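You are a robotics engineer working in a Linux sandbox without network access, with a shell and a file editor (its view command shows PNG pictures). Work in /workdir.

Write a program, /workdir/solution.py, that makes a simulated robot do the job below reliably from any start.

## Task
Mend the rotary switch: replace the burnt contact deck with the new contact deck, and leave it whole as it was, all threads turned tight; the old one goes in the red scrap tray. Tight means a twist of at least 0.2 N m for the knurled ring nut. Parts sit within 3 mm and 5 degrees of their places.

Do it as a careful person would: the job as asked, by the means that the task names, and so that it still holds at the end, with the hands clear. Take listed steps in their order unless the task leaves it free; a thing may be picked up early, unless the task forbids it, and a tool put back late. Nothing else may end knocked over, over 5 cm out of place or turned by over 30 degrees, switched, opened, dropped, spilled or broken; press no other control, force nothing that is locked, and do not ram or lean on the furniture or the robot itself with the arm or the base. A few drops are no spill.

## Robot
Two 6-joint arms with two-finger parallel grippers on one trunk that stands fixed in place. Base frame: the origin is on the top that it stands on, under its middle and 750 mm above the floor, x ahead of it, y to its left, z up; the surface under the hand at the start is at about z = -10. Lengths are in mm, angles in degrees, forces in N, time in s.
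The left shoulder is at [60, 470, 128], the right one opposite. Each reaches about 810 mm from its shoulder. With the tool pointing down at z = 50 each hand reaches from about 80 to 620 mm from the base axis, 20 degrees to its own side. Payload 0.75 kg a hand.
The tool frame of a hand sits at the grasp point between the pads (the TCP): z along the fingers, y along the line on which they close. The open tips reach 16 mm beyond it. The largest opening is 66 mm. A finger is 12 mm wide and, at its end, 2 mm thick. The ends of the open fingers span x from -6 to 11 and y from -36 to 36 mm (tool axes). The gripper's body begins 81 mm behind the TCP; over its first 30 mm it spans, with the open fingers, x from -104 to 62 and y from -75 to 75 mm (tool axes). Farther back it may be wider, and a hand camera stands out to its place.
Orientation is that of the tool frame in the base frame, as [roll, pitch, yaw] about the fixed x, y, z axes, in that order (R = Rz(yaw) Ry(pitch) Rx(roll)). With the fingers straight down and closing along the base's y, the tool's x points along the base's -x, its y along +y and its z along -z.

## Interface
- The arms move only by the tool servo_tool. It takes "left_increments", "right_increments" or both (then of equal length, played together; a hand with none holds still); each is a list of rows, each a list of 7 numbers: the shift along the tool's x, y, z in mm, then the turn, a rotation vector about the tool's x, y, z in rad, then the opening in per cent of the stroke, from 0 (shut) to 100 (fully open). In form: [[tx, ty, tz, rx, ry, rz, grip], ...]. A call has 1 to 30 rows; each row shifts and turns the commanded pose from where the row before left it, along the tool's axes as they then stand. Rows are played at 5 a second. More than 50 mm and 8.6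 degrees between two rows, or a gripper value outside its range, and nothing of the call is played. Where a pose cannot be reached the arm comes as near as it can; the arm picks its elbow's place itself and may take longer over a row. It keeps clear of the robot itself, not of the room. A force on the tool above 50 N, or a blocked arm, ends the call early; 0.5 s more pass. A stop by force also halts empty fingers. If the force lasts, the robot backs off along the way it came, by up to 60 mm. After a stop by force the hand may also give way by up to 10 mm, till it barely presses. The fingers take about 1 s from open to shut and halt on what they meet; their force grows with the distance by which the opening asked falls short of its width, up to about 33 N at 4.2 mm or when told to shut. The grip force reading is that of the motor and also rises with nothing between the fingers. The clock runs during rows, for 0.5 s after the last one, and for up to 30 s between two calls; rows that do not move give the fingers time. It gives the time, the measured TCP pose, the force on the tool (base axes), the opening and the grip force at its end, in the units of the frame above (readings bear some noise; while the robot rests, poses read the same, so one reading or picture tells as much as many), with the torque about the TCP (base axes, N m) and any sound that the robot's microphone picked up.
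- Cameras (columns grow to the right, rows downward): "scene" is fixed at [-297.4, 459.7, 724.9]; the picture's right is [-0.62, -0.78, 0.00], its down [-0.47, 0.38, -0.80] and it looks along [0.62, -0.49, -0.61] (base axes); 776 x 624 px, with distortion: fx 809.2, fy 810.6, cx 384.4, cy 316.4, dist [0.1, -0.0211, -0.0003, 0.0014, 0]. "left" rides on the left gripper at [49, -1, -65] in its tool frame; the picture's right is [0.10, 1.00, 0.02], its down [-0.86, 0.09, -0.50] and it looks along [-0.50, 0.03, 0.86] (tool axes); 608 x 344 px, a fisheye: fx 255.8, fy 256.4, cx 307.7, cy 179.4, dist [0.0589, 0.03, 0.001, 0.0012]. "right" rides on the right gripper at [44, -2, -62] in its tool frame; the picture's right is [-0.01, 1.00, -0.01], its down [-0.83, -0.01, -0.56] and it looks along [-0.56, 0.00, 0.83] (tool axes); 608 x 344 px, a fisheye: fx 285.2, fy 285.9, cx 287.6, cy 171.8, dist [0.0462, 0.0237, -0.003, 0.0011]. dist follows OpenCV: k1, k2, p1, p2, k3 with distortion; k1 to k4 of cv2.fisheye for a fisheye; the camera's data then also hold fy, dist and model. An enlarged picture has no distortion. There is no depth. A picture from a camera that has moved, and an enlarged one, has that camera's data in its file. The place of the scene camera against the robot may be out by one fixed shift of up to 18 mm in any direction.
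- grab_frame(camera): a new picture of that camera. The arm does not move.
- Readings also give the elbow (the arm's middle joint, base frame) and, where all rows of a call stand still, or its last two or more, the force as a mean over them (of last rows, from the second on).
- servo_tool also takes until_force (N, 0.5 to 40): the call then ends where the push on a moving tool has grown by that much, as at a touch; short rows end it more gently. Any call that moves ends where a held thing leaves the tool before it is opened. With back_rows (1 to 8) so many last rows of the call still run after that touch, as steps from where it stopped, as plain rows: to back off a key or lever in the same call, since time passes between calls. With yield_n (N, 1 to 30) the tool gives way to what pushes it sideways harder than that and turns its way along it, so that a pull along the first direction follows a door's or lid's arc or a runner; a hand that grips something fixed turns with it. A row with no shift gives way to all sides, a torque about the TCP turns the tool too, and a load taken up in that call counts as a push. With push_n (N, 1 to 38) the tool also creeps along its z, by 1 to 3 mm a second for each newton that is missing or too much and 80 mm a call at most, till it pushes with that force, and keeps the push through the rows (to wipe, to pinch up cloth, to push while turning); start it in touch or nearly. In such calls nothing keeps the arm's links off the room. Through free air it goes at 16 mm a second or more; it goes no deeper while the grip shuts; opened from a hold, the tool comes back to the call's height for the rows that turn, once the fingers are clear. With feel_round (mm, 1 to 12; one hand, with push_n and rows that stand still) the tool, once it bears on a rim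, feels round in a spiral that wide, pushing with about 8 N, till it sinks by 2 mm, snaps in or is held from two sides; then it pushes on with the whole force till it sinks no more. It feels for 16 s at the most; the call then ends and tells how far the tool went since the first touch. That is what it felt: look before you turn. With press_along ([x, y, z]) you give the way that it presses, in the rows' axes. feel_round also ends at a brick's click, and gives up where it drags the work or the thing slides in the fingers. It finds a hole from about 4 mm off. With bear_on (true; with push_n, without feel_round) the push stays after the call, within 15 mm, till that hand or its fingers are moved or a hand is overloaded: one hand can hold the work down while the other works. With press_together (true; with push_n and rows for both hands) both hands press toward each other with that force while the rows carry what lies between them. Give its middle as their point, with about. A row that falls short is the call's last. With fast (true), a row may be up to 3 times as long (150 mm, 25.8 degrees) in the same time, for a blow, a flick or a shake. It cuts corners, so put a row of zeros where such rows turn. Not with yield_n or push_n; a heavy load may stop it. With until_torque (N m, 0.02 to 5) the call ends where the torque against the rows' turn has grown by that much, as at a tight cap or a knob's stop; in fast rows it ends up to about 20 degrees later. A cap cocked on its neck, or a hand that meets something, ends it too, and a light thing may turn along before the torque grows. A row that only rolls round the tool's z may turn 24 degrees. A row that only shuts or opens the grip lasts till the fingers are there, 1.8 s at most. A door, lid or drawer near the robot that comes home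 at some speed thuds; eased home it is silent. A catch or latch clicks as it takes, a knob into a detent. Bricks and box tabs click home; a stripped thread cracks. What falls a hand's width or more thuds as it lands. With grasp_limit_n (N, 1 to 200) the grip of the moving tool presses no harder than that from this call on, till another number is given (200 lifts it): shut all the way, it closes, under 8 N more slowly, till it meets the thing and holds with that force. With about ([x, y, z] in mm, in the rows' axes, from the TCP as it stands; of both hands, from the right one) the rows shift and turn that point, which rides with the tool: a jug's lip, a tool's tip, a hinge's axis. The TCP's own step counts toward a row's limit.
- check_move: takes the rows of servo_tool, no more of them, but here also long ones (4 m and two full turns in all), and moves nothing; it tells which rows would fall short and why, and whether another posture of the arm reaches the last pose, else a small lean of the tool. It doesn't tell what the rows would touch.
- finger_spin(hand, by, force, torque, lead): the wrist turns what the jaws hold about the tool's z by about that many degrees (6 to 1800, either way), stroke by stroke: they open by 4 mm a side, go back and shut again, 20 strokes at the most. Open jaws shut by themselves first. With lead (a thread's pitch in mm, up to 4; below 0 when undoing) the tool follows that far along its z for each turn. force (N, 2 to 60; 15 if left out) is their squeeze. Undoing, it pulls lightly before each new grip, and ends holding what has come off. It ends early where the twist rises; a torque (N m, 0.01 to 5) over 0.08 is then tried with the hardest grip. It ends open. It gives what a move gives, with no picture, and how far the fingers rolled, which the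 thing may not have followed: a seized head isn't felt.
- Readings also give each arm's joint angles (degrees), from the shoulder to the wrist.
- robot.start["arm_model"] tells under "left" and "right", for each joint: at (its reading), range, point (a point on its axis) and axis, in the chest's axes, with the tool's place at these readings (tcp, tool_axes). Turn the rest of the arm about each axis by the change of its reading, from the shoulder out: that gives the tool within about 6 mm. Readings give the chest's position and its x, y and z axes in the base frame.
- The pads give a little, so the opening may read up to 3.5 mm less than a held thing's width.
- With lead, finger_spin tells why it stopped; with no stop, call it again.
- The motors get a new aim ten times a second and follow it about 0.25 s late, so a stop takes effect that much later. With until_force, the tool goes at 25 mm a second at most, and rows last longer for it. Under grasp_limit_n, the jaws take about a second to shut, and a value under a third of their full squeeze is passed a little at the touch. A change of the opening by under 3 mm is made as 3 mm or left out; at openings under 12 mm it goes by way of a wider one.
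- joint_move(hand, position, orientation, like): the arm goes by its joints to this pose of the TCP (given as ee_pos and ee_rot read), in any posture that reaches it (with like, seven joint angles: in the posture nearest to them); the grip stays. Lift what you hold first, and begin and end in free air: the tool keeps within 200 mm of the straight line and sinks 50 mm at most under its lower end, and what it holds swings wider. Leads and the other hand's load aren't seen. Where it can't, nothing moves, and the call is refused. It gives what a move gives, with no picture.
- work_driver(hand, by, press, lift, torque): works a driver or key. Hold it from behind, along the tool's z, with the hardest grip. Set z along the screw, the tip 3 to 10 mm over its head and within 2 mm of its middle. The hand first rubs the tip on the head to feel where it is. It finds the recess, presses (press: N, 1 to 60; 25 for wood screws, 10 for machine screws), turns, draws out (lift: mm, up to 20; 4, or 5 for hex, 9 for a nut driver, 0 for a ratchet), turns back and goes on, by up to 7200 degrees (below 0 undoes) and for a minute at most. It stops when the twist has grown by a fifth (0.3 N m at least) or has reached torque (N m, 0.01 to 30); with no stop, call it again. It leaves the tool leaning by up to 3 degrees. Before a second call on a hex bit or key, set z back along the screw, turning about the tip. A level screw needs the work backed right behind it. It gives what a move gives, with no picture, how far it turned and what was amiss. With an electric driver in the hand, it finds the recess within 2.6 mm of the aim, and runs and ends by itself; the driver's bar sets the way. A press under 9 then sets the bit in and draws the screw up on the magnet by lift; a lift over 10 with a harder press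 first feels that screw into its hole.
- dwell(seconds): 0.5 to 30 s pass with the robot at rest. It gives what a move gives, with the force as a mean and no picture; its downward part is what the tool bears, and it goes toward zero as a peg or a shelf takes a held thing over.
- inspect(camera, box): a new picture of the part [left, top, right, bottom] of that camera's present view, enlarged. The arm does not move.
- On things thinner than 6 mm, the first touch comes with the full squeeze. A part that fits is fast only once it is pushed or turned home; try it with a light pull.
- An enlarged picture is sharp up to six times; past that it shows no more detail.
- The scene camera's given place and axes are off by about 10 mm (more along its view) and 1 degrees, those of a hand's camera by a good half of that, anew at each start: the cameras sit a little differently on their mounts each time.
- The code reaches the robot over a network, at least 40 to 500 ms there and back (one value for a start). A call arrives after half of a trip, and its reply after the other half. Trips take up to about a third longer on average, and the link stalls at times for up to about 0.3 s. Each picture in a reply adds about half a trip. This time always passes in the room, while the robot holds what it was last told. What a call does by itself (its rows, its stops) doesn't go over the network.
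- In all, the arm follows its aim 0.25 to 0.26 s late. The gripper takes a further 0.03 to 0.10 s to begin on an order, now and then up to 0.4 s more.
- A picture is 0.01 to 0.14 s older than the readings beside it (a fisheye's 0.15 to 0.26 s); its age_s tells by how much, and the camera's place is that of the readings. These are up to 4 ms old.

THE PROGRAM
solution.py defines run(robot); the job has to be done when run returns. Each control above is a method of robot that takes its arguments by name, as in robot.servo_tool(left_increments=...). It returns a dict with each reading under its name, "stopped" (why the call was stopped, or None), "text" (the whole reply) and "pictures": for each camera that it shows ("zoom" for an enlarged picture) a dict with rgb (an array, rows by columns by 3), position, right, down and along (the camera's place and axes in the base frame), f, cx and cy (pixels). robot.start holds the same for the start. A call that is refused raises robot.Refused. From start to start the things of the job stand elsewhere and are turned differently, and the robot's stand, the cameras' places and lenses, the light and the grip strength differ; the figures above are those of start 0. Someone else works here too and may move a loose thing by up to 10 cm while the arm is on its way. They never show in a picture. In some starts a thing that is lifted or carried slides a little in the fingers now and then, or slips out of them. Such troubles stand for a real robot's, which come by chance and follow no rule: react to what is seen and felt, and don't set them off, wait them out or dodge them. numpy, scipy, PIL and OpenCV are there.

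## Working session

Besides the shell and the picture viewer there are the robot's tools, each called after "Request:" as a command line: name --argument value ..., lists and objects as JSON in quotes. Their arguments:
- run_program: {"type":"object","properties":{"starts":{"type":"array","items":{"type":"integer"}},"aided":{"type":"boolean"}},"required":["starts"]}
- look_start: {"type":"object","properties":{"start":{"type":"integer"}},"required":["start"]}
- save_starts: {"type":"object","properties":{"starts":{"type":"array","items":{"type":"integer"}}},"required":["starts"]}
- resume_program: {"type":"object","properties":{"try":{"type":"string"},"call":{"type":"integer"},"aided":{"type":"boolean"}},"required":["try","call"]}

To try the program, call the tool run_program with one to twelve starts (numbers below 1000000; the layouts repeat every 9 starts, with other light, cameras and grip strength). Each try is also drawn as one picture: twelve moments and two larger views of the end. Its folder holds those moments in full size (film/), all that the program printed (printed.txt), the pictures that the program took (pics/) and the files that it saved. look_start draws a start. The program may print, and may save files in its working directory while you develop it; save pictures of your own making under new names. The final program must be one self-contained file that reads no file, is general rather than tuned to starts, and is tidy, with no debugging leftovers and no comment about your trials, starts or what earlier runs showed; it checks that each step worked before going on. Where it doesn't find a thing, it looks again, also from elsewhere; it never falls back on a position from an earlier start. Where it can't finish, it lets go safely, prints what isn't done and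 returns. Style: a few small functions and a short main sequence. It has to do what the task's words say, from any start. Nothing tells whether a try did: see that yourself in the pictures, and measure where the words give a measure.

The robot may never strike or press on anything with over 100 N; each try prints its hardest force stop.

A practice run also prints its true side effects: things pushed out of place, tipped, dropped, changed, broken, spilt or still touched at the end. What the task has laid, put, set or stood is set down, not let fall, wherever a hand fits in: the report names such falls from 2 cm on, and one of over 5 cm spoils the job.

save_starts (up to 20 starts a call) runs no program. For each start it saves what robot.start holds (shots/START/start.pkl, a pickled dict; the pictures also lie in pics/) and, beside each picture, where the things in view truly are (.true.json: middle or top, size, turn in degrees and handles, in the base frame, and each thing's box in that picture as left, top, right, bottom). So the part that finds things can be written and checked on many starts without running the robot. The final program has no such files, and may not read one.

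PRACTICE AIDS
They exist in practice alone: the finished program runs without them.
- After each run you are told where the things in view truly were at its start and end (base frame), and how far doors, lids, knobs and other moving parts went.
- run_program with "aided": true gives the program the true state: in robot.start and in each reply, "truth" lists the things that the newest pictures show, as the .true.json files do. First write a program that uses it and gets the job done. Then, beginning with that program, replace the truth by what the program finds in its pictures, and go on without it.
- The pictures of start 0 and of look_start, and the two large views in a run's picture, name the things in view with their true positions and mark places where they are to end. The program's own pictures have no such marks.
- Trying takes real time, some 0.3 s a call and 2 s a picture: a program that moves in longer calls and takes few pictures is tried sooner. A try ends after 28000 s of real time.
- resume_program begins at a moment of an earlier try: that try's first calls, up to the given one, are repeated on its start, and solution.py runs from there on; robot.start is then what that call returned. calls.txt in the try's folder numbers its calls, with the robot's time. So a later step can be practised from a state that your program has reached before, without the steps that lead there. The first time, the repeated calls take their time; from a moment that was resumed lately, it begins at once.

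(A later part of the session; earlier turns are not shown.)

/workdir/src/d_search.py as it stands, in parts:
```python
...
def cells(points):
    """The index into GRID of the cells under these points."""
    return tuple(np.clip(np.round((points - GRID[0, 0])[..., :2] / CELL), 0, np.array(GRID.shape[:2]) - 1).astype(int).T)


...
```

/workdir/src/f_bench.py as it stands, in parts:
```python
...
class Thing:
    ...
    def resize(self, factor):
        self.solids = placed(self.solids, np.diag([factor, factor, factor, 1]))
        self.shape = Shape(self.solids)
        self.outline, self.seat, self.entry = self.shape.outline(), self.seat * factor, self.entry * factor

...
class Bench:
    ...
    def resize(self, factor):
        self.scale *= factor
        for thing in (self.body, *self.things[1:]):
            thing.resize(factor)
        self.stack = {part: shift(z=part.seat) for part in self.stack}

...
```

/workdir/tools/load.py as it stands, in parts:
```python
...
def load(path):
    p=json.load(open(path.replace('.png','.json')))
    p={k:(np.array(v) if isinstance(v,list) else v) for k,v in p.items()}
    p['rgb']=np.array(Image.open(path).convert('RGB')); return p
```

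```bash
cd /workdir && cat src/h_handling.py src/i_job.py
```

```text
from g_finding import *


# ---------------------------------------------------------------- choosing grasps and places

LEANS = (0, 20, 40, 62, 90, 118, 140, 160, 180, -20, -40, -62, -90, -118, -140, -160)
Grasp = namedtuple("Grasp", "cost arm pose")  # the tool's pose is given in the part's frame


def cheapest(grasps):
    return min(grasps, key=lambda grasp: grasp.cost)


def fitting_grasp(bench, arm, part, place):
    """The best grasp with which this arm could take a part from this place and fit it."""
    grasps = []
    for yaw in part.yaws:
        roll = abs(arm.roll_at(bench.switch @ part.grasp(yaw)))
        for T in (spin(turn) @ part.grasp(yaw) for turn in range(0, 360, max(part.period, 30))):
            cost = bench.strain(arm, place @ T, part, place) + max(0, roll - 168) + roll / 400 + max(0, tilt_of(place) - 8)
            grasps.append(Grasp(cost, arm, T))
    return cheapest(grasps)


def rest_for(part, grasp):
    """The most upright way to lie in which a part can be set down out of this grasp."""
    return min(part.rests, key=lambda rest: max(tilt_of(rest @ grasp @ DOWN), 68))


def shifting_grasp(bench, part, place):
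    """The best grasp of either arm, from any side, for moving a part from this place and getting it more upright."""
    grasps = [fitting_grasp(bench, arm, part, place) for arm in bench.arms]
    pinch = (0, 0, part.core) - 3 * place[2, :3]
    for yaw in range(0, 360, 30 if part is bench.nut else 90):
        for lean in (0, 180) if part in bench.stack else LEANS:
            T = hanging(pinch, yaw, lean) @ inv(TIP)
            if tilt_of(place @ T @ DOWN) < 56:
                rest = rest_for(part, T)
                cost = 1 + tilt_of(rest) / 15 + sum((tilt_of(P @ T @ DOWN) / 50) ** 2 for P in (place, rest))
                grasps += [Grasp(cost + bench.strain(arm, place @ T, part, place), arm, T) for arm in bench.arms]
    return cheapest(grasps)


def roomy_spots(bench, part, arms):
    """Spots on the bare table, the best first: clear of other things, near the switch and in reach of just these arms."""
    free = bench.bare.copy()
    free[cells(bench.obstacles(part))] = False
    merit = np.minimum(distances(free), 72) - 0.03 * norm(GRID - bench.switch[:3, 3], axis=-1) - np.maximum(0, 150 - GRID[..., 0])
    for arm in bench.arms:
        stretch = norm((GRID - arm.shoulder)[..., :2], axis=-1)
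        merit -= np.interp(stretch, *(((0, 290, 380, 530, 1000), (600, 0, 0, 10, 950)) if arm in arms else ((560, 620), (8, 0))))
    return GRID[::3, ::3].reshape(-1, 3)[np.argsort(-merit[::3, ::3], axis=None)]


def free_spot(bench, arm, taker):
    """A pose on the bare table where the arm can set its load down, and from which the taker can go on with it."""
    part, grasp = arm.load, inv(arm.grip)
    x, _, z = (rest_for(part, grasp) @ grasp)[2, :3]
    turn = hanging((0, 0, 0), 0, np.clip(np.degrees(np.arctan2(x, -z)), -50, 50)) @ arm.grip
    lying = part.shape.grounded(pose(turn=turn[:3, :3]) @ pose(-part.shape.middle))

    def cost(T):
        next_grasp = fitting_grasp(bench, taker, part, T) if tilt_of(T) < 8 else shifting_grasp(bench, part, T)
        return bench.strain(arm, T @ grasp, part, T) + next_grasp.cost + abs(wrap(heading(T @ grasp) - heading(arm.tool))) / 150

    spots = roomy_spots(bench, part, (arm, taker))
    places = [(rank, pose(spots[rank ** 2]) @ spin(yaw) @ lying) for rank in range(14) for yaw in range(0, 360, 15)]
    return min(places, key=lambda pair: 0.15 * pair[0] + cost(pair[1]))[1]


# ---------------------------------------------------------------- picking up and putting down

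def check_hold(bench, arm):
    """Look how the held part lies between the fingers."""
    part, picture = arm.load, arm.look()
    picture.fingers = [(finger_shape(arm.width, -45, apply(arm.grip, part.shape.corners)[:, 2].min()), arm.tool)]
    axes = np.abs(arm.grip[:3, :3].T)
    doubt = np.r_[axes @ (3, 1, 3), axes @ ((0.7, 1, 0.01) if part is bench.nut else (1, 2, 1.5))]
    guesses = [arm.tool @ shift(x, 0, z) @ arm.grip for x in (0, -3, 3) for z in (0, -2, 3, 6)]
    below = bench.scene(part)
    share, T = best(fit(picture, part.shape, T, doubt, below) for T in guesses)
    log('  held', part.name, share, 'moved', twist(inv(arm.tool @ arm.grip) @ T), 'in tool', (inv(arm.tool) @ T)[:3, 3], 'w', arm.width)
    if share > 0.35:
        arm.grip = inv(arm.tool) @ T


def bite(part, grip):
    """How far a part reaches in between the fingers."""
    return TIP[2, 3] - apply(grip, part.outline)[:, 2].min()


def hover(bench, part, grasp):
    """Bring the open hand just short of a grasp, looking until the part is seen to lie still before it."""
    arm, depth = grasp.arm, bite(part, inv(grasp.pose))
    retire(bench, bench.other(arm))
    arm.open_to(span_of(part, inv(grasp.pose)) + 2 * GAPE)
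    travel(bench, arm, part.place @ grasp.pose @ shift(z=-depth - 36))
    for _ in range(5):
        look_at(bench, arm, part)
        if bench.strain(arm, part.place @ grasp.pose, part, part.place) > grasp.cost + 6:
            raise Setback(f"the {part.name} calls for another grasp")
        short = part.place @ grasp.pose @ shift(z=-depth - 13)
        if norm(twist(inv(arm.tool) @ short)) < 7:
            return arm.reach(short @ shift(z=5), 1.5)
        travel(bench, arm, short)
        arm.reach(short, 3)
    raise Setback(f"the hand doesn't get over the {part.name}")


def close_on(bench, part, grasp):
    """Lower the fingers round a part, by feel where they come near what it lies on, and grip it."""
    arm, goal, span = grasp.arm, part.place @ grasp.pose, span_of(part, inv(grasp.pose))
    gap = apply(goal @ TIP, [(-5, 0, 0), (5, 0, 0)])[:, 2].min() - apply(part.place, part.outline)[:, 2].min()
    by_feel = 10 if grasp.cost > 1.5 else 2.5 if gap < 2.5 else 0
    arm.open_to(span + GAPE)
    arm.reach(shift(z=by_feel) @ goal, 1.2)
    if by_feel:
        arm.creep(goal[2, 3] - (3 if gap < 1 and part not in bench.stack else -0.5), 3)
    arm.open_to(0)
    log('  gripped', arm.width, span, twist(inv(arm.tool) @ goal))
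    if not arm.spans(span):
        raise Setback(f"the fingers missed the {part.name}")
    x, _, z = (inv(arm.tool) @ goal)[:3, 3]
    arm.load, arm.grip, arm.span, part.place = part, shift(x, 0, z) @ inv(grasp.pose), span, None


def pick(bench, part, grasp):
    """Grip a part, on the table or on the spindle, lift it clear and see how it is held."""
    arm = grasp.arm
    log('pick', arm.side, part.name, heading(grasp.pose), tilt_of(grasp.pose @ DOWN), grasp.cost, twist(part.place))
    if grasp.cost > 40:
        raise Trouble(f"no hand can get at the {part.name}")
    hover(bench, part, grasp)
    close_on(bench, part, grasp)
    if part in bench.stack:
        draw_off(bench, arm, part)
    else:
        arm.glide(shift(z=20) @ arm.tool)
    check_hold(bench, arm)


def draw_off(bench, arm, part):
    """Pull the gripped part straight up until it is off the spindle."""
    if not arm.creep(arm.tool[2, 3] + 8, 32 if part is bench.knob else 15):
        arm.glide(arm.tool, free=False)
        let_go(arm)
        raise Setback(f"the {part.name} doesn't come off")
    arm.rise(bench.knob.entry - apply(bench.stack.pop(part), part.outline)[:, 2].min())


def let_go(arm):
    """Open the fingers and draw them back."""
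    part, arm.load = arm.load, None
    part.place = arm.tool @ arm.grip
    arm.open_to(arm.span + GAPE)
    arm.glide(shift(z=26 + bite(part, arm.grip)) @ arm.tool, free=False)


def put_down(bench, arm, T):
    """Lower the held part at T until it touches, and let go."""
    log('put_down', arm.side, arm.load.name, twist(T), tilt_of(T))
    travel(bench, arm, shift(z=26) @ T @ inv(arm.grip))
    check_hold(bench, arm)
    arm.reach(shift(z=16) @ T @ inv(arm.grip), 4)
    arm.creep((T @ inv(arm.grip))[2, 3] - 14, 4)
    log('  touched at', twist(inv(T) @ arm.tool @ arm.grip))
    if (arm.tool @ arm.grip - T)[2, 3] > 11:
        bench.bare &= norm(GRID - T[:3, 3], axis=-1) > 30
        raise Setback(f"something lies under the {arm.load.name}")
    let_go(arm)


def set_aside(bench, arm, taker):
    put_down(bench, arm, free_spot(bench, arm, taker))


def make_ready(bench, arm, part):
    """A grasp with which the arm can fit a part. While it lies awkwardly or out of reach, either arm shifts it first."""
    for _ in range(4):
        fitting, shifting = fitting_grasp(bench, arm, part, part.place), shifting_grasp(bench, part, part.place)
        if fitting.cost < shifting.cost + 2.5:
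            return fitting
        pick(bench, part, shifting)
        set_aside(bench, shifting.arm, arm)
    raise Setback(f"the {part.name} doesn't come to lie right")
from h_handling import *


# ---------------------------------------------------------------- work on the spindle

THREAD = 6.0  # how far above its seat the nut leaves the thread


def is_seated(bench, part, slack):
    """Whether the part is seen to sit straight on the spindle, less than slack mm over its seat."""
    if part in bench.stack:
        find_on_spindle(bench, part)
    if part not in bench.stack:
        return False
    error = twist(shift(z=-part.seat) @ bench.stack[part])
    return error[2] < slack and norm(error[3:]) < 4.5


def sink(bench, arm, aim, depth):
    """Lower the held part, wiggling it towards the aim where it meets a rim; tells whether it got down to this depth."""
    for wiggles_left in (3, 2, 1, 0):
        arm.creep(depth + inv(arm.grip)[2, 3] - 6, 6)
        x, y, z = (inv(bench.switch) @ arm.tool @ arm.grip)[:3, 3]
        log('  down', twist(inv(bench.switch) @ arm.tool @ arm.grip), depth, arm.force)
        if z < depth + 3 or np.hypot(x, y) > 3.5:
            return np.hypot(x, y) <= 3.5
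        if wiggles_left:
            arm.wiggle(bench.switch[:3, :2] @ (aim - (x, y)) * 1.8)
    return False


def lower_onto(bench, arm, depth):
    """Feel the held part down the spindle to this depth, trying round about the axis where it doesn't go."""
    part = arm.load
    travel(bench, arm, bench.switch @ shift(z=bench.knob.entry + 14) @ inv(arm.grip))
    for attempt in range(5):
        aside = spin(137.5 * attempt)[:2, 0] * 0.9 * np.sqrt(attempt)
        for height in sorted({bench.knob.entry if attempt == 0 else part.entry, part.entry})[::-1]:
            check_hold(bench, arm)
            arm.reach(bench.switch @ shift(*aside, height + 4) @ inv(arm.grip), 0.8)
        log('  try', attempt, aside, twist(inv(bench.switch) @ arm.tool @ arm.grip))
        if sink(bench, arm, aside, depth):
            return
        arm.glide(shift(z=part.entry + 9 - (arm.tool @ arm.grip)[2, 3]) @ arm.tool, free=False)
    raise Setback(f"the {part.name} doesn't go onto the spindle")


def grip_nut(bench, roll, aside=0.0):
    """Take a new grip on the nut, with the wrist's last joint at this angle."""
    arm, span = bench.worker, span_of(bench.nut, pose())
    arm.open_to(span + GAPE)
    arm.roll(roll - arm.roll_at(arm.command))
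    arm.reach(hanging(apply(bench.switch, (0, 0, bench.nut.seat + 19)), yaw_of(arm.tool @ DOWN)) @ shift(x=-aside), 1.2)
    arm.open_to(0)
    if not arm.spans(span):
        raise Setback("the fingers missed the ring nut")


def unscrew(bench):
    for _ in range(8):
        grip_nut(bench, -155)
        bench.worker.roll(310)
        log('  stroke', bench.worker.torque, bench.worker.width, (inv(bench.switch) @ bench.worker.tool)[:3, 3])
    bench.worker.open_to(bench.worker.width + GAPE)
    find_on_spindle(bench, bench.nut)


def nip_up(bench, running):
    """Turn the nut on in small steps; tells whether its twist got well over the 0.2 N m that is asked."""
    arm = bench.worker
    for aim in (0.36, 0.32, 0.28, 0.25):
        grip_nut(bench, 15, 2)
        twists = []
        while len(twists) < 10:
            arm.roll(-3)
            twists.append(arm.torque - running)
            log('     ramp', arm.torque)
            if twists[-1] > aim:
                log('  tight', arm.torque, running, aim)
                return True
        if max(twists) < 0.1:
            break
    return False


def tighten(bench):
    """Run the nut down until its twist rises over what the wrist's friction reads as; tells whether it came tight."""
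    arm, running, tight = bench.worker, [0.06], False
    for _ in range(13):
        grip_nut(bench, 155)
        if arm.roll(-310, 12, until_torque=0.2):
            running.append(arm.torque)
            log('  stroke', arm.torque, arm.width, (inv(bench.switch) @ arm.tool)[:3, 3])
        elif nip_up(bench, np.median(running)):
            tight = True
            break
    arm.open_to(arm.width + GAPE)
    return tight


# ---------------------------------------------------------------- the steps of the job

def take_off(bench, part):
    arm = bench.worker
    locate(bench, part)
    if part is bench.nut and part in bench.stack:
        view_switch(bench, 90)
        unscrew(bench)
    if part in bench.stack:
        pick(bench, part, fitting_grasp(bench, arm, part, part.place))
        set_aside(bench, arm, arm)
    clear_away(bench, part)


def clear_away(bench, part):
    """See that a part which has fallen doesn't stay on or beside the switch."""
    locate(bench, part)
    if norm((part.place - bench.switch)[:2, 3]) < 85:
        grasp = shifting_grasp(bench, part, part.place)
        pick(bench, part, grasp)
        set_aside(bench, grasp.arm, bench.worker)


def in_tray(bench, part):
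    x, y, z = np.abs(apply(inv(bench.tray.place) @ part.place, part.shape.middle))
    return x < 45 and y < 30 and z < 30


def scrap(bench, part):
    tray = bench.tray
    locate(bench, tray)
    locate(bench, part)
    if in_tray(bench, part):
        return
    arm = min(bench.arms, key=lambda arm: norm(tray.place[:3, 3] - arm.shoulder))
    pick(bench, part, make_ready(bench, arm, part))
    over = min((hanging((0, 0, 0), yaw) for yaw in (90, 270)), key=lambda T: abs(arm.roll_at(tray.place @ T)))
    travel(bench, arm, tray.place @ over @ shift(-25, 0, -170))
    look_at(bench, arm, tray)
    put_down(bench, arm, shift(*tray.place[:2, 3], 4) @ spin(yaw_of(tray.place @ over @ arm.grip)))
    travel(bench, arm, tray.place @ over @ shift(0, 0, -150))
    look_at(bench, arm, tray)
    look_at(bench, arm, part)
    if not in_tray(bench, part):
        raise Setback(f"the {part.name} is not in the tray")


def put_on(bench, part, slack=2.6):
    arm = bench.worker
    locate(bench, part)
    if is_seated(bench, part, slack):
        return
    clear_away(bench, part)
    grasp = make_ready(bench, arm, part)
    yaw, was = min(part.yaws, key=lambda yaw: abs(wrap(yaw - heading(grasp.pose)))), part.place
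    view_switch(bench, yaw)
    pick(bench, part, grasp)
    if bite(part, arm.grip) < bite(part, inv(grasp.pose)) - 4:
        put_down(bench, arm, was)
        raise Setback(f"the {part.name} has slid in the fingers")
    arm.grip = arm.grip @ spin(heading(grasp.pose) - yaw)
    depth = part.seat + THREAD * (part is bench.nut)
    lower_onto(bench, arm, depth + 4 * (part is bench.knob))
    if part is bench.knob:
        arm.creep(0, 32)
        log('  pushed', twist(inv(bench.switch) @ arm.tool @ arm.grip), depth, arm.force)
        arm.glide(arm.tool, free=False)
    bench.stack[part] = shift(z=depth)
    let_go(arm)
    if not is_seated(bench, part, slack):
        raise Setback(f"the {part.name} is not seated")


def screw_on(bench, nut):
    put_on(bench, nut, slack=2 * THREAD)
    if not (tighten(bench) and is_seated(bench, nut, 4)):
        take_off(bench, nut)
        raise Setback("the ring nut doesn't come tight on its seat")


def recover(bench):
    """Get the hands clear and empty after a setback, and note what they have lost."""
    for arm in bench.arms:
        arm.note(arm.robot.dwell(seconds=1))
        if arm.load and (arm.load in bench.stack or not arm.spans(arm.span)):
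            log('LOST', arm.load.name, twist(arm.tool))
            arm.load.lost_at, arm.load = arm.tool[:3, 3] * (1, 1, 0), None
        if not arm.load:
            arm.open_to(arm.width + GAPE)
        arm.rise(max(0, 150 - arm.tool[2, 3]))
    for arm in bench.arms:
        if arm.load:
            set_aside(bench, arm, arm)


def stand_down(bench):
    """Set down whatever the hands still hold, and take them out of the way."""
    recover(bench)
    for arm in bench.arms:
        retire(bench, arm)


def persist(bench, step, *parts):
    """Do a step; after a setback, take it up again from how things then stand."""
    reason = None
    for _ in range(10):
        try:
            log('STEP', step.__name__, *[part.name for part in parts])
            import devtools; devtools.save(bench)  # DEV
            if reason:
                recover(bench)
            return step(bench, *parts)
        except Setback as setback:
            log('SETBACK', setback)
            reason = setback
    raise Trouble(reason)


def run(robot):
    import devtools; robot = devtools.Log(robot)  # DEV
    bench = Bench(robot)
    devtools.STATE['bench'] = bench  # DEV
    steps = [(take_off, bench.knob), (take_off, bench.nut), (take_off, bench.plate), (scrap, bench.burnt),
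             (put_on, bench.deck), (put_on, bench.plate), (screw_on, bench.nut), (put_on, bench.knob)]
    try:
        persist(bench, survey)
        while steps:
            persist(bench, *steps[0])
            del steps[0]
    except Trouble as trouble:
        print(f"Stopped: {trouble}. Not done:", ", ".join(f"{step.__name__} {part.name}" for step, part in steps))
    try:
        persist(bench, stand_down)
    except Trouble as trouble:
        print(f"The hands are not clear: {trouble}")
```

```bash
cd /workdir && cat tools/flow.sh tools/sum.sh tools/dev_drop.py tools/dev_solution.py tools/build.py; tools/sum.sh 032 | head -80
```

```text
#!/bin/bash
# short flow of a run from call a to b
awk -v a=${2:-0} -v b=${3:-99999} '/^      #/{n=substr($1,2)+0} n>=a&&n<=b&&/^(pick|STEP|put_down|SETB|LOST|lead|DEV|  (gripped|seen|spindle|print|held|touched|try|down))/{print n, $0}' /workdir/runs/$1/log.txt | grep -vE "${4:-NOTHING}" | sed -E 's/ +/ /g; s/\[ /[/g; s/([0-9]\.[0-9])[0-9]( |\])/\1\2/2g' | cut -c1-140
#!/bin/bash
# setbacks and retries of a run number
for d in $(ls -dv /workdir/runs/$1_start*); do echo "== $(basename $d) $(grep '^worker' $d/log.txt | cut -d' ' -f2) $(grep '^measure' $d/log.txt | cut -d' ' -f2) $(grep '^  tight' $d/log.txt) tries $(grep -c '^  try' $d/log.txt)"; awk '/^STEP/{s=$0} /^      #/{n=$1} /^(SETBACK|LOST)/{print n, substr(s,6), "|", substr($0,1,110)}' $d/log.txt; done
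import sys; sys.path.insert(0,'/workdir/src')
import i_job, devtools, numpy as np
def run(robot):
    devtools.DROP.update(p=0.16,left=6,rng=np.random.default_rng(int(abs(sum(robot.start['left_ee_pos']))*100)+0),parts=None)
    i_job.run(robot)
import sys; sys.path.insert(0,'/workdir/src')
from i_job import run
"""Concatenate src/*.py into one self-contained solution.py (no logging)."""
import ast, re, sys
parts=['a_geometry','b_vision','c_parts','d_search','e_arm','f_bench','g_job']
import os
parts=[p for p in sorted(x[:-3] for x in os.listdir('/workdir/src') if re.match(r'[a-z]_\w+\.py$',x))]
out=[]
for p in parts:
    text=open(f'/workdir/src/{p}.py').read()
    lines=text.split('\n')
    drop=set()
    for node in ast.walk(ast.parse(text)):
        if isinstance(node,ast.Expr) and isinstance(node.value,ast.Call) and getattr(node.value.func,'id','')=='log':
            drop|=set(range(node.lineno-1,node.end_lineno))
    keep=[l for i,l in enumerate(lines) if i not in drop and '# DEV' not in l and not re.match(r'from [a-z]_\w+ import \*',l)]
    out.append('\n'.join(keep).strip('\n'))
text='\n\n\n'.join(out)+'\n'
text=re.sub(r'\n{4,}','\n\n\n',text)
compile(text,'solution.py','exec')
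dest=sys.argv[1] if len(sys.argv)>1 else '/workdir/solution.py'
open(dest,'w').write(text)
print(len(text.split('\n')),'lines; longest',max(map(len,text.split('\n'))))
== 032_start45 left 1.03  tries 0
#225 take_off ring nut | SETBACK the ring nut has slipped from the fingers
#225 take_off ring nut | LOST ring nut [ 170.45  138.06  148.86  -89.75 -155.28   -1.5 ]
#259 take_off scale plate | SETBACK the scale plate has slipped from the fingers
#259 take_off scale plate | LOST scale plate [ 303.45  103.95  119.86 -117.93 -135.11   -0.14]
#271 take_off scale plate | SETBACK the switch doesn't look as it should
#281 take_off scale plate | SETBACK the switch doesn't look as it should
#291 take_off scale plate | SETBACK the switch doesn't look as it should
#301 take_off scale plate | SETBACK the switch doesn't look as it should
#311 take_off scale plate | SETBACK the switch doesn't look as it should
#321 take_off scale plate | SETBACK the switch doesn't look as it should
#331 take_off scale plate | SETBACK the switch doesn't look as it should
#341 take_off scale plate | SETBACK the switch doesn't look as it should
#351 take_off scale plate | SETBACK the switch doesn't look as it should
== 032_start46 left 0.99  tries 1
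#217 take_off ring nut | SETBACK the ring nut has slipped from the fingers
#217 take_off ring nut | LOST ring nut [ 170.2   139.43  146.5   -90.06 -155.72   -1.29]
#242 take_off ring nut | SETBACK the ring nut calls for another grasp
#256 take_off ring nut | SETBACK the ring nut is not where it was
#378 scrap burnt deck | SETBACK the burnt deck has slipped from the fingers
#378 scrap burnt deck | LOST burnt deck [ 292.03   85.83  148.24 -120.74 -132.86   -0.23]
#517 put_on new deck | SETBACK the new deck has slipped from the fingers
#517 put_on new deck | LOST new deck [291.78  82.65 117.85 120.67 132.91  -0.77]
#608 screw_on ring nut | SETBACK the ring nut calls for another grasp
#641 screw_on ring nut | SETBACK the ring nut has slipped from the fingers
#641 screw_on ring nut | LOST ring nut [ 115.06   24.7    35.98 -155.1   -89.08    0.15]
#669 screw_on ring nut | SETBACK the ring nut calls for another grasp
#719 screw_on ring nut | SETBACK the ring nut has slid in the fingers
#751 screw_on ring nut | SETBACK the ring nut has slipped from the fingers
#751 screw_on ring nut | LOST ring nut [ 113.72   25.32   34.02 -156.14  -88.84   -0.55]
#779 screw_on ring nut | SETBACK the ring nut calls for another grasp
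#829 screw_on ring nut | SETBACK the ring nut has slid in the fingers
#866 screw_on ring nut | SETBACK the ring nut has slipped from the fingers
#866 screw_on ring nut | LOST ring nut [ 113.31   29.04   31.37 -155.44  -90.19   -0.7 ]
#894 screw_on ring nut | SETBACK the ring nut calls for another grasp
#945 screw_on ring nut | SETBACK the ring nut has slid in the fingers
== 032_start47 right 1.01  tries 0
#119 take_off knob | SETBACK the knob has slipped from the fingers
#122 take_off knob | LOST knob [ 347.95 -218.12   63.26  -46.65  173.39    0.81]
#220 take_off ring nut | SETBACK the ring nut has slipped from the fingers
#223 take_off ring nut | LOST ring nut [ 311.37  -18.38  151.     70.58 -165.48   -0.13]
#243 take_off ring nut | SETBACK stopped in row 8 (right hand): the held thing left the tool; the commanded pose is now the measured on
#421 scrap burnt deck | SETBACK the burnt deck has slipped from the fingers
#424 scrap burnt deck | LOST burnt deck [ 270.15 -353.36  168.33   18.03 -178.9    -1.28]
#476 scrap burnt deck | SETBACK stopped in row 17 (right hand): the force on the tool passed its limit at 69 N (the readings are from 
#599 scrap burnt deck | SETBACK the burnt deck has slipped from the fingers
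#602 scrap burnt deck | LOST burnt deck [ 392.85 -375.26  154.73  -22.96  177.12   -0.01]
#700 scrap burnt deck | SETBACK the burnt deck is not where it was
#801 scrap burnt deck | SETBACK the burnt deck is not where it was
#919 scrap burnt deck | SETBACK the burnt deck has slipped from the fingers
#922 scrap burnt deck | LOST burnt deck [ 331.45 -360.16   41.33   36.98 -175.19    0.26]
#975 scrap burnt deck | SETBACK stopped in row 16 (right hand): the force on the tool passed its limit at 67 N (the readings are from 
#1057 scrap burnt deck | SETBACK the burnt deck calls for another grasp
#1069 scrap burnt deck | SETBACK the burnt deck calls for another grasp
#1090 scrap burnt deck | SETBACK the burnt deck calls for another grasp
== 032_start48 left 1.01  tries 0
#120 take_off knob | SETBACK the knob has slipped from the fingers
#120 take_off knob | LOST knob [276.54 161.61  57.84  69.07 165.66  -0.65]
#270 take_off scale plate | SETBACK the scale plate has slipped from the fingers
#270 take_off scale plate | LOST scale plate [298.13  12.99 150.97 141.   111.76  -0.21]
#281 take_off scale plate | SETBACK the switch doesn't look as it should
#291 take_off scale plate | SETBACK the switch doesn't look as it should
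#301 take_off scale plate | SETBACK the switch doesn't look as it should
#311 take_off scale plate | SETBACK the switch doesn't look as it should
#321 take_off scale plate | SETBACK the switch doesn't look as it should
#331 take_off scale plate | SETBACK the switch doesn't look as it should
#341 take_off scale plate | SETBACK the switch doesn't look as it should
#351 take_off scale plate | SETBACK the switch doesn't look as it should
#361 take_off scale plate | SETBACK the switch doesn't look as it should
== 032_start49 left 1.06   tight 0.55 0.06 0.36 tries 3
#118 take_off knob | SETBACK the knob has slipped from the fingers
#118 take_off knob | LOST knob [240.66 234.32  59.06  68.53 165.74  -1.05]
#211 take_off ring nut | SETBACK the ring nut has slipped from the fingers
#211 take_off ring nut | LOST ring nut [238.92  93.21 157.36 111.17 141.47   0.01]
#233 take_off ring nut | SETBACK stopped in row 7 (left hand): the held thing left the tool; the commanded pose is now the measured one
#322 take_off ring nut | SETBACK the ring nut has slipped from the fingers
#322 take_off ring nut | LOST ring nut [169.55 196.63  46.87 109.5  142.42  -0.65]
#719 put_on knob | SETBACK the knob has slipped from the fingers
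#719 put_on knob | LOST knob [244.08  94.66 141.28 -22.31 177.64   1.62]
#769 put_on knob | SETBACK the knob has slipped from the fingers
```

```bash
cd /workdir && tools/flow.sh 032_start49 700 1300 | head -90; ls runs/032_start49/state_*; ls runs/032_start46/state_*
```

```text
700 pick left knob 90.0 0.0 0.21 [241.6 233.1 -2.1 -0.0 0.0 -139.1]
706 seen knob 0.86 [-0.7 -0.5 0.0 0.4 0.7 -0.3]
709 seen knob 0.82 [-0.0 0.0 -0.5 -0.0 0.0 0.1]
713 gripped 12.8 13.15 [-0.0 0.5 -1.2 -0.0 -0.3 0.1]
716 held knob 0.77 moved [-0.1 -0.2 -0.7 -0.8 -0.1 -0.4] in tool [2.2 0.1 32.9] w 12.8
718 DEV drop knob 2 3
719 SETBACK the knob has slipped from the fingers
719 STEP put_on knob
719 LOST knob [244.08 94.6 141.2 -22.3 177.6 1.6]
731 spindle knob 0.05 [-0.4 0.0 14.7 -0.0 -0.2 -0.9]
731 spindle knob 0.15 [-0.2 0.1 6.3 -0.0 -0.1 91.6]
731 lead knob [237.84 93.9 0. ] left 0.32
735 seen knob 0.37 [2.4 0.4 0.3 -0.0 -0. -92.7 ]
735 seen more (0,) 0.48 [289.5 151.6 27.9] 179.18
735 seen more (20, 45) 0.59 [286.4 149.6 32.9 ] 163.03
735 pick left knob 180.0 160.0 9.84 [286.4 149.6 32.9 124.6 -109.1 -14.5]
740 seen knob 0.73 [4.8 -5.2 -1.7 -0.1 3.1 -27.6]
740 seen more (0,) 0.75 [292.5 145.6 33.1] 163.06
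747 seen knob 0.69 [-0.3 -0.4 1.4 -1.1 -0.0 -0.3]
747 seen more (0,) 0.71 [292.2 146.0 31.6] 161.92
760 gripped 46.4 46.8 [4.96 3.7 8.1 -0.0 0.4 0.1 ]
763 held knob 0.5 moved [0.16 -1.8 -0.6 -0.1 -0.4 -0.2] in tool [-1.2 0.9 2.1] w 46.4
763 put_down left knob [153.46 186.9 15.4 -70.5 91.3 49.5] 109.58
768 held knob 0.56 moved [1. -0.3 0.4 -0.7 -2.1 0.6] in tool [-2.0 1.3 2.9 ] w 46.4
768 DEV drop knob 2 3
769 SETBACK the knob has slipped from the fingers
769 STEP put_on knob
769 LOST knob [152.94 178.1 39.4 -115.0 -87.8 -51.0]
775 lead knob [152.94 178.1 0. ] left 0.14
781 seen knob 0.36 [0.8 2.5 0.4 -0.0 0.0 -113.7]
781 seen more (0,) 0.77 [149.4 161.2 17.7] 104.82
781 pick left knob 180.0 90.0 8.56 [149.4 161.2 17.7 -63.4 90.7 52.3]
786 seen knob 0.63 [3.0 -4.6 -2.6 0.1 -0.8 -2.0]
786 seen more (0,) 0.66 [152.8 156.7 15.3] 103.41
790 seen knob 0.63 [1.2 0.2 0.5 -0.1 -1.0 -0.3]
790 seen more (0,) 0.65 [152.7 157. 13.9] 102.36
804 gripped 46.4 46.8 [0.47 -0.9 -1.9 0.2 0.0 0.4]
807 held knob 0.59 moved [1.3 -0.6 0.0 0.4 -0.5 0.0] in tool [-18.2 0.5 12.4] w 46.4
807 put_down left knob [209.9 211.88 13.9 -54.4 95.1 40.9] 106.0
812 held knob 0.7 moved [0.5 -0.24 -0.1 0.2 -1.1 0.2] in tool [-18.3 0.7 12.9] w 46.4
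823 touched at [-0.78 -0.5 -2.4 -0.0 1.2 -0.8]
825 pick left knob 180.0 62.0 6.48 [209.3 209.7 15.4 -55.7 95.6 40.0]
831 seen knob 0.33 [54.4 34.6 -179.3 171.0 -0.3 53.2]
831 seen more (0,) 0.36 [240.9 61.1 7.3] 43.42
831 seen more (20, 45) 0.4 [244.26 66.5 9.6] 46.91
831 SETBACK the knob is not where it was
831 STEP put_on knob
837 lead knob [209.32 209.7 0. ] left 0.08
843 seen knob 0.37 [-7.4 -57.3 0.2 0. -0.0 103.8]
843 seen more (0,) 0.39 [201.8 152.4 0.2] 0.05
843 seen more (20, 45) 0.41 [201.8 152.4 0.2] 0.05
870 lead knob [208. 320. 0.] left 39.48
870 lead knob [148. 340. 0.] left 93.05
870 lead knob [192. -504. 0.] right 114.24
870 lead knob [188. 468. 0.] left 122.52
870 lead knob [200. 276. 0.] left 10.86
875 seen knob 0.36 [8.6 46.2 0.9 0.0 -0.0 -118.8 ]
875 seen more (0,) 0.7 [199.08 304.7 13.2] 100.16
875 pick left knob 180.0 140.0 9.93 [199.0 304.7 13.2 -98.8 -58.2 -81.9]
880 seen knob 0.66 [-6.5 -4.3 6.7 -0.1 0.8 179.7]
880 seen more (0,) 0.71 [196.8 310.5 8.7] 104.61
880 SETBACK the knob calls for another grasp
880 STEP put_on knob
886 pick left knob 180.0 140.0 9.27 [196.8 310.5 8.7 -54.6 93.5 42.1]
892 seen knob 0.7 [0.64 -0.8 -1.8 2.0 0.6 -0.3]
892 seen more (0,) 0.72 [196.5 308.4 8.5] 105.24
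896 seen knob 0.71 [-0.6 0.5 -0.2 0.0 1.0 -0.2 ]
896 seen more (0,) 0.73 [196.0 308.6 9.2] 106.28
907 gripped 46.4 46.8 [2.01 0.4 -1.2 0.0 -0.0 -0.2]
910 held knob 0.51 moved [4.1 -0.3 1.4 0.0 -0.9 -0.3] in tool [-9.3 0.3 0.8] w 46.4
910 put_down left knob [180.71 204.4 13.9 -27.9 103.1 20.5] 106.0
912 DEV drop knob 5 9
913 SETBACK the knob has slipped from the fingers
913 STEP put_on knob
913 LOST knob [195.44 208.1 47.1 -158.0 -43.9 -48.4]
919 lead knob [195.44 208.1 0. ] left 0.03
925 seen knob 0.4 [-74.14 29.2 -0.1 -0.0 -0.1 -3.6]
925 seen more (0,) 0.7 [137.36 234.6 12.1] 106.3
925 pick left knob 180.0 118.0 8.49 [137.3 234.6 12.1 -142.7 5.7 107.0]
930 seen knob 0.77 [-3.1 1.0 -0.5 0.2 -0.3 -0.1]
933 seen knob 0.83 [0.7 0.3 -0.0 -0.0 -0.5 -0.2]
944 gripped 46.4 46.8 [1.5 0.51 0.0 -0.0 -0.1 0.4]
947 held knob 0.59 moved [3.8 -0.5 0.2 0.4 -0.0 -0.0] in tool [-15.1 0.5 7.2] w 46.4
947 put_down left knob [252.89 240.2 13.9 136.1 17.6 -102.6] 106.0
952 held knob 0.61 moved [-3.2 -0.6 -0.4 0.0 -0.1 -0.1 ] in tool [-14.0 1.1 4.1] w 46.4
965 touched at [0.44 -0.7 1.2 -0.0 -0.3 0.7]
967 pick left knob -0.0 62.0 3.71 [251.6 240.6 13.2 135.6 16.7 -102.6]
973 seen knob 0.71 [2.7 -7.9 1.4 -0.5 0.7 -1.8]
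973 seen more (0,) 0.8 [248.98 248.1 11.3] 109.66
973 SETBACK the knob calls for another grasp
runs/032_start49/state_0.bin
runs/032_start49/state_1027.bin
runs/032_start49/state_1078.bin
runs/032_start49/state_1129.bin
runs/032_start49/state_1179.bin
runs/032_start49/state_118.bin
runs/032_start49/state_130.bin
runs/032_start49/state_211.bin
runs/032_start49/state_233.bin
runs/032_start49/state_322.bin
runs/032_start49/state_332.bin
runs/032_start49/state_373.bin
runs/032_start49/state_460.bin
runs/032_start49/state_532.bin
runs/032_start49/state_597.bin
runs/032_start49/state_696.bin
runs/032_start49/state_719.bin
runs/032_start49/state_769.bin
runs/032_start49/state_831.bin
runs/032_start49/state_880.bin
runs/032_start49/state_913.bin
runs/032_start49/state_95.bin
runs/032_start49/state_973.bin
runs/032_start46/state_0.bin
runs/032_start46/state_136.bin
runs/032_start46/state_217.bin
runs/032_start46/state_242.bin
runs/032_start46/state_256.bin
runs/032_start46/state_306.bin
runs/032_start46/state_353.bin
runs/032_start46/state_378.bin
runs/032_start46/state_481.bin
runs/032_start46/state_517.bin
runs/032_start46/state_537.bin
runs/032_start46/state_598.bin
runs/032_start46/state_608.bin
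runs/032_start46/state_641.bin
runs/032_start46/state_669.bin
runs/032_start46/state_719.bin
runs/032_start46/state_751.bin
runs/032_start46/state_779.bin
runs/032_start46/state_829.bin
runs/032_start46/state_866.bin
runs/032_start46/state_894.bin
runs/032_start46/state_945.bin
runs/032_start46/state_95.bin
```

```bash
cd /workdir && tools/flow.sh 032_start47 400 1100 'seen more' | head -90; grep -n "strangers" runs/032_start47/log.txt | cut -c1-300
```

```text
410 gripped 44.2 45.2 [0.33 -0.3 0.2 -0.0 0.1 0.2]
419 held burnt deck 0.73 moved [0.0 0. -0.1 0.1 -0.0 -0.2] in tool [2.3 -0. 19.8] w 44.2
420 DEV drop burnt deck 12 14
421 SETBACK the burnt deck has slipped from the fingers
421 STEP scrap burnt deck
424 LOST burnt deck [270.15 -353.3 168.3 18.0 -178.9 -1.2]
427 lead burnt deck [270.15 -353.3 0. ] right 9.97
432 seen burnt deck 0.37 [50.2 0.4 -1.2 0.1 -0.1 -75.5]
459 lead burnt deck [164. 364. 0.] left 101.46
459 lead burnt deck [352. -244. 0.] right 0.31
464 seen burnt deck 0.37 [-126.4 66.2 -0.1 0. 0.0 0.5]
464 lead burnt deck [-60. 332. 0.] left 67.36
464 lead burnt deck [-60. 332. 0.] left 67.36
464 lead burnt deck [-60. 264. 0.] left 11.8
472 seen burnt deck 0.27 [-7.9 -144.5 0.0 -0.0 0. 75.9 ]
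472 lead burnt deck [616. -456. 0.] right 27.19
476 SETBACK stopped in row 17 (right hand): the force on the tool passed its limit at 69 N (the readings are from after the stop); the comma
476 STEP scrap burnt deck
482 lead burnt deck [270.15 -353.3 0. ] right 9.97
487 seen burnt deck 0.38 [50.3 0.4 -0.9 0.0 -0.0 -75.8]
514 lead burnt deck [164. 364. 0.] left 101.46
514 lead burnt deck [-60. 332. 0.] left 67.36
514 lead burnt deck [-60. 284. 0.] left 28.85
519 seen burnt deck 0.15 [143.3 28.7 -0. 0. 0. 180. ]
519 lead burnt deck [-60. 332. 0.] left 67.36
519 lead burnt deck [-60. 260. 0.] left 8.33
524 seen burnt deck 0.19 [149.9 35.0 0.0 -0.0 0. -1.3]
524 lead burnt deck [400. 200. 0.] left 0.37
529 seen burnt deck 0.38 [82.7 4.8 -1.3 0.7 0.4 68.7 ]
529 lead burnt deck [262.17 -9.3 3. ] left 0.27
534 seen burnt deck 0.21 [54.5 -128.6 -0. -0. -0. -90. ]
534 lead burnt deck [297.71 -74.6 6. ] right 0.09
542 seen burnt deck 0.2 [-88.25 132.1 0.2 -0.0 -0.0 61.0]
542 lead burnt deck [359.32 -33.0 3. ] right 4.02
547 seen burnt deck 0.23 [-67.6 127.6 -0. 0. 0. 90. ]
547 lead burnt deck [323.78 32.2 6. ] left 0.22
555 seen burnt deck 0.3 [85.65 1.2 -0.1 -0.0 0.0 -95.5 ]
555 lead burnt deck [310.75 -21.2 49.3] right 0.3
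563 seen burnt deck 0.23 [33.4 -5.2 0.3 -0.1 0.0 -149.4]
563 lead burnt deck [245.51 -361.8 -1.5] right 35.56
563 lead burnt deck [242.75 -172.2 0.6 ] right 0.04
568 seen burnt deck 0.31 [148.8 50.3 0. -0. -0. -150. ]
568 lead burnt deck [156.13 -114.1 2.2] right 0.22
573 seen burnt deck 0.39 [29.2 154.3 -0. -0. -0. -120. ]
573 lead burnt deck [382.32 -289.5 0.4] right 0.38
579 seen burnt deck 0.35 [-29.2 64.3 0.7 0.0 -0.0 38.9]
579 pick right burnt deck 90.0 20.0 1.27 [310.2 -342.3 13.9 -26.1 20.4 -76.2]
584 seen burnt deck 0.59 [2.0 1.2 0.8 -0.6 0.3 -0.0]
588 seen burnt deck 0.58 [0.0 0.1 0.3 -0.3 -0.0 -0.1 ]
594 gripped 49.4 50.72 [0.1 0.6 0.5 -0.3 0.0 0.0]
597 held burnt deck 0.6 moved [-0.12 0.1 0.0 -0.3 0.3 0.0] in tool [5.0 0.0 20.5] w 49.4
597 put_down right burnt deck [395.99 -375.9 0.1 0.2 0.3 -74.9] 0.38
598 DEV drop burnt deck 2 4
599 SETBACK the burnt deck has slipped from the fingers
599 STEP scrap burnt deck
602 LOST burnt deck [392.85 -375.2 154.7 -22.9 177.1 -0.0]
605 lead burnt deck [392.85 -375.2 0. ] right 0.44
611 seen burnt deck 0.42 [-127.2 70.6 0.1 -0. -0.0 -23.3]
638 lead burnt deck [164. 364. 0.] left 101.46
638 lead burnt deck [352. -244. 0.] right 0.31
643 seen burnt deck 0.45 [-126.7 71.4 0.3 0. -0.0 -177.2]
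643 lead burnt deck [-60. 332. 0.] left 67.36
643 lead burnt deck [-60. 332. 0.] left 67.36
643 lead burnt deck [-60. 256. 0.] left 4.85
651 seen burnt deck 0.18 [146.6 37.9 0.3 -0.0 0.0 32.2]
651 lead burnt deck [268. 520. 0.] left 36.71
651 lead burnt deck [262.17 -9.3 3. ] left 0.27
656 seen burnt deck 0.25 [71.0 -137.5 -0. 0. 0. 30. ]
656 lead burnt deck [297.71 -74.6 6. ] right 0.09
664 seen burnt deck 0.19 [-87.7 131.5 0.2 -0.0 -0.0 60.9 ]
664 lead burnt deck [359.32 -33.0 3. ] right 4.02
669 seen burnt deck 0.23 [-66.8 131.7 -0. 0. 0. 90. ]
669 lead burnt deck [323.78 32.2 6. ] left 0.22
677 seen burnt deck 0.42 [-11.1 -24.4 -0.4 0.1 -0. 153.1]
677 lead burnt deck [310.75 -21.2 49.3] right 0.3
685 seen burnt deck 0.26 [59.4 26.7 1.6 0.1 -0.1 -95.2]
685 lead burnt deck [245.51 -361.8 -1.5] right 35.56
685 lead burnt deck [242.75 -172.2 0.6 ] right 0.04
690 seen burnt deck 0.26 [-62.0 141.7 0. -0. -0. -90. ]
690 lead burnt deck [156.13 -114.1 2.2] right 0.22
695 seen burnt deck 0.38 [32.5 157.3 0. -0. -0. -120. ]
695 pick right burnt deck -0.0 90.0 7.07 [171.4 -77.4 24.6 64. -86.8 52.3]
700 seen burnt deck 0.36 [3.0 43.4 15.3 62.9 -65.4 51.6]
700 SETBACK the burnt deck is not where it was
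700 STEP scrap burnt deck
706 lead burnt deck [171.41 -77.4 0. ] right 0.26
712 seen burnt deck 0.25 [-0.0 6.9 0.0 0.0 0.0 147.1]
739 lead burnt deck [164. 364. 0.] left 101.46
739 lead burnt deck [352. -244. 0.] right 0.31
744 seen burnt deck 0.41 [-128.6 67.2 0.3 -0.0 0.0 -96.2]
```

```bash
cd /workdir && cat > /tmp/bm.py <<'E'
import sys,pickle,glob; sys.path.insert(0,'/workdir/src')
from i_job import *
ims=[]
for r in ['032_start45','032_start46','032_start47','032_start48','032_start49','032_start50']:
    f=sorted(glob.glob(f'/workdir/runs/{r}/state_*.bin'),key=lambda s:int(s.split('_')[-1][:-4]))[1]
    b=pickle.load(open(f,'rb'))
    im=np.zeros((*b.bare.shape,3),np.uint8); im[b.bare]=(200,200,200); im[b.beyond>0]=(0,0,120); im[b.beyond>30]=(0,0,200); im[b.beyond>68]=(80,80,255)
    for x in range(0,620,100): im[cells(np.array([[x,y] for y in range(-500,501,100)]))]=(0,160,0)
    ims.append(cv2.resize(im[::-1,::-1],None,fx=1.6,fy=1.6,interpolation=cv2.INTER_NEAREST))
cv2.imwrite('/tmp/a.png',np.vstack([np.hstack(ims[:3]),np.hstack(ims[3:])]))
E
python /tmp/bm.py
```

```text
Traceback (most recent call last):
  File "/tmp/bm.py", line 8, in <module>
    for x in range(0,620,100): im[cells(np.array([[x,y] for y in range(-500,501,100)]))]=(0,160,0)
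                                  ~~~~~^^^^^^^^^^^^^^^^^^^^^^^^^^^^^^^^^^^^^^^^^^^^^^^^
  File "/workdir/src/d_search.py", line 12, in cells
    return tuple(np.clip(np.round((points - GRID[0, 0])[..., :2] / CELL), 0, np.array(GRID.shape[:2]) - 1).astype(int).T)
                                   ~~~~~~~^~~~~~~~~~~~
ValueError: operands could not be broadcast together with shapes (11,2) (3,) 
```

View /tmp/a.png

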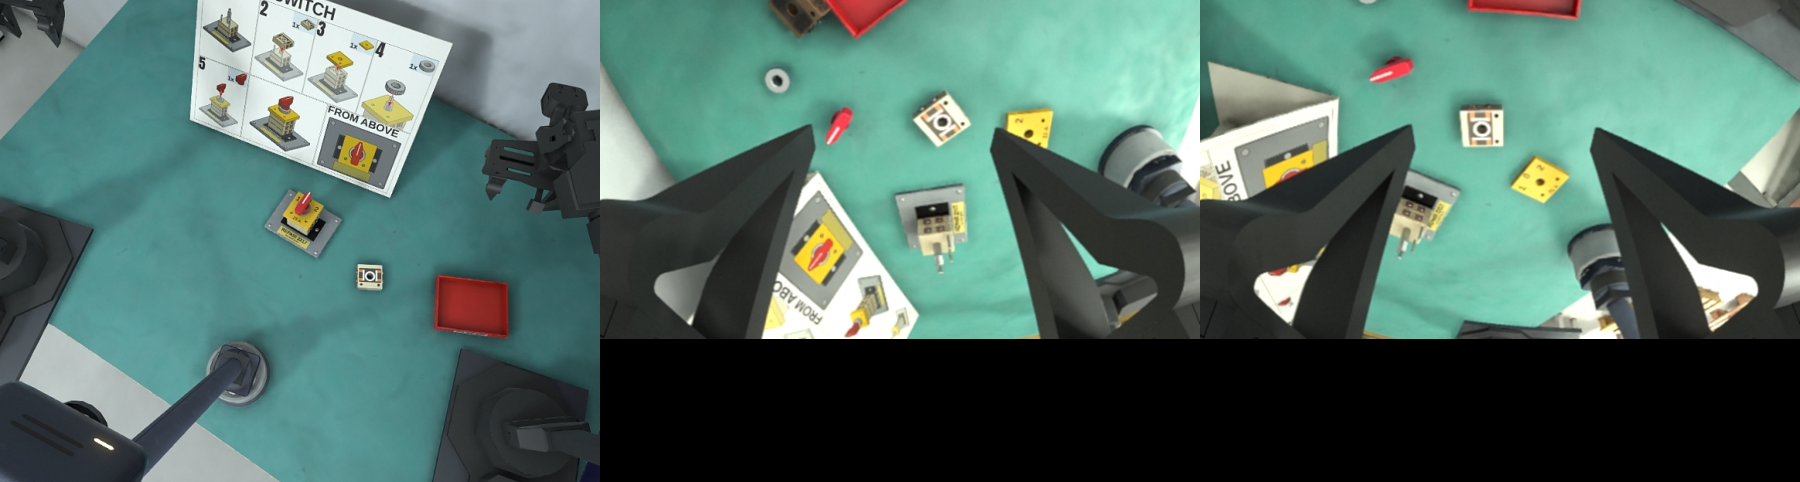

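```bash
cd /workdir && sed -i 's/\[\[x,y\] for/[[x,y,0] for/' /tmp/bm.py && python /tmp/bm.py
```

```text
(no output)
```

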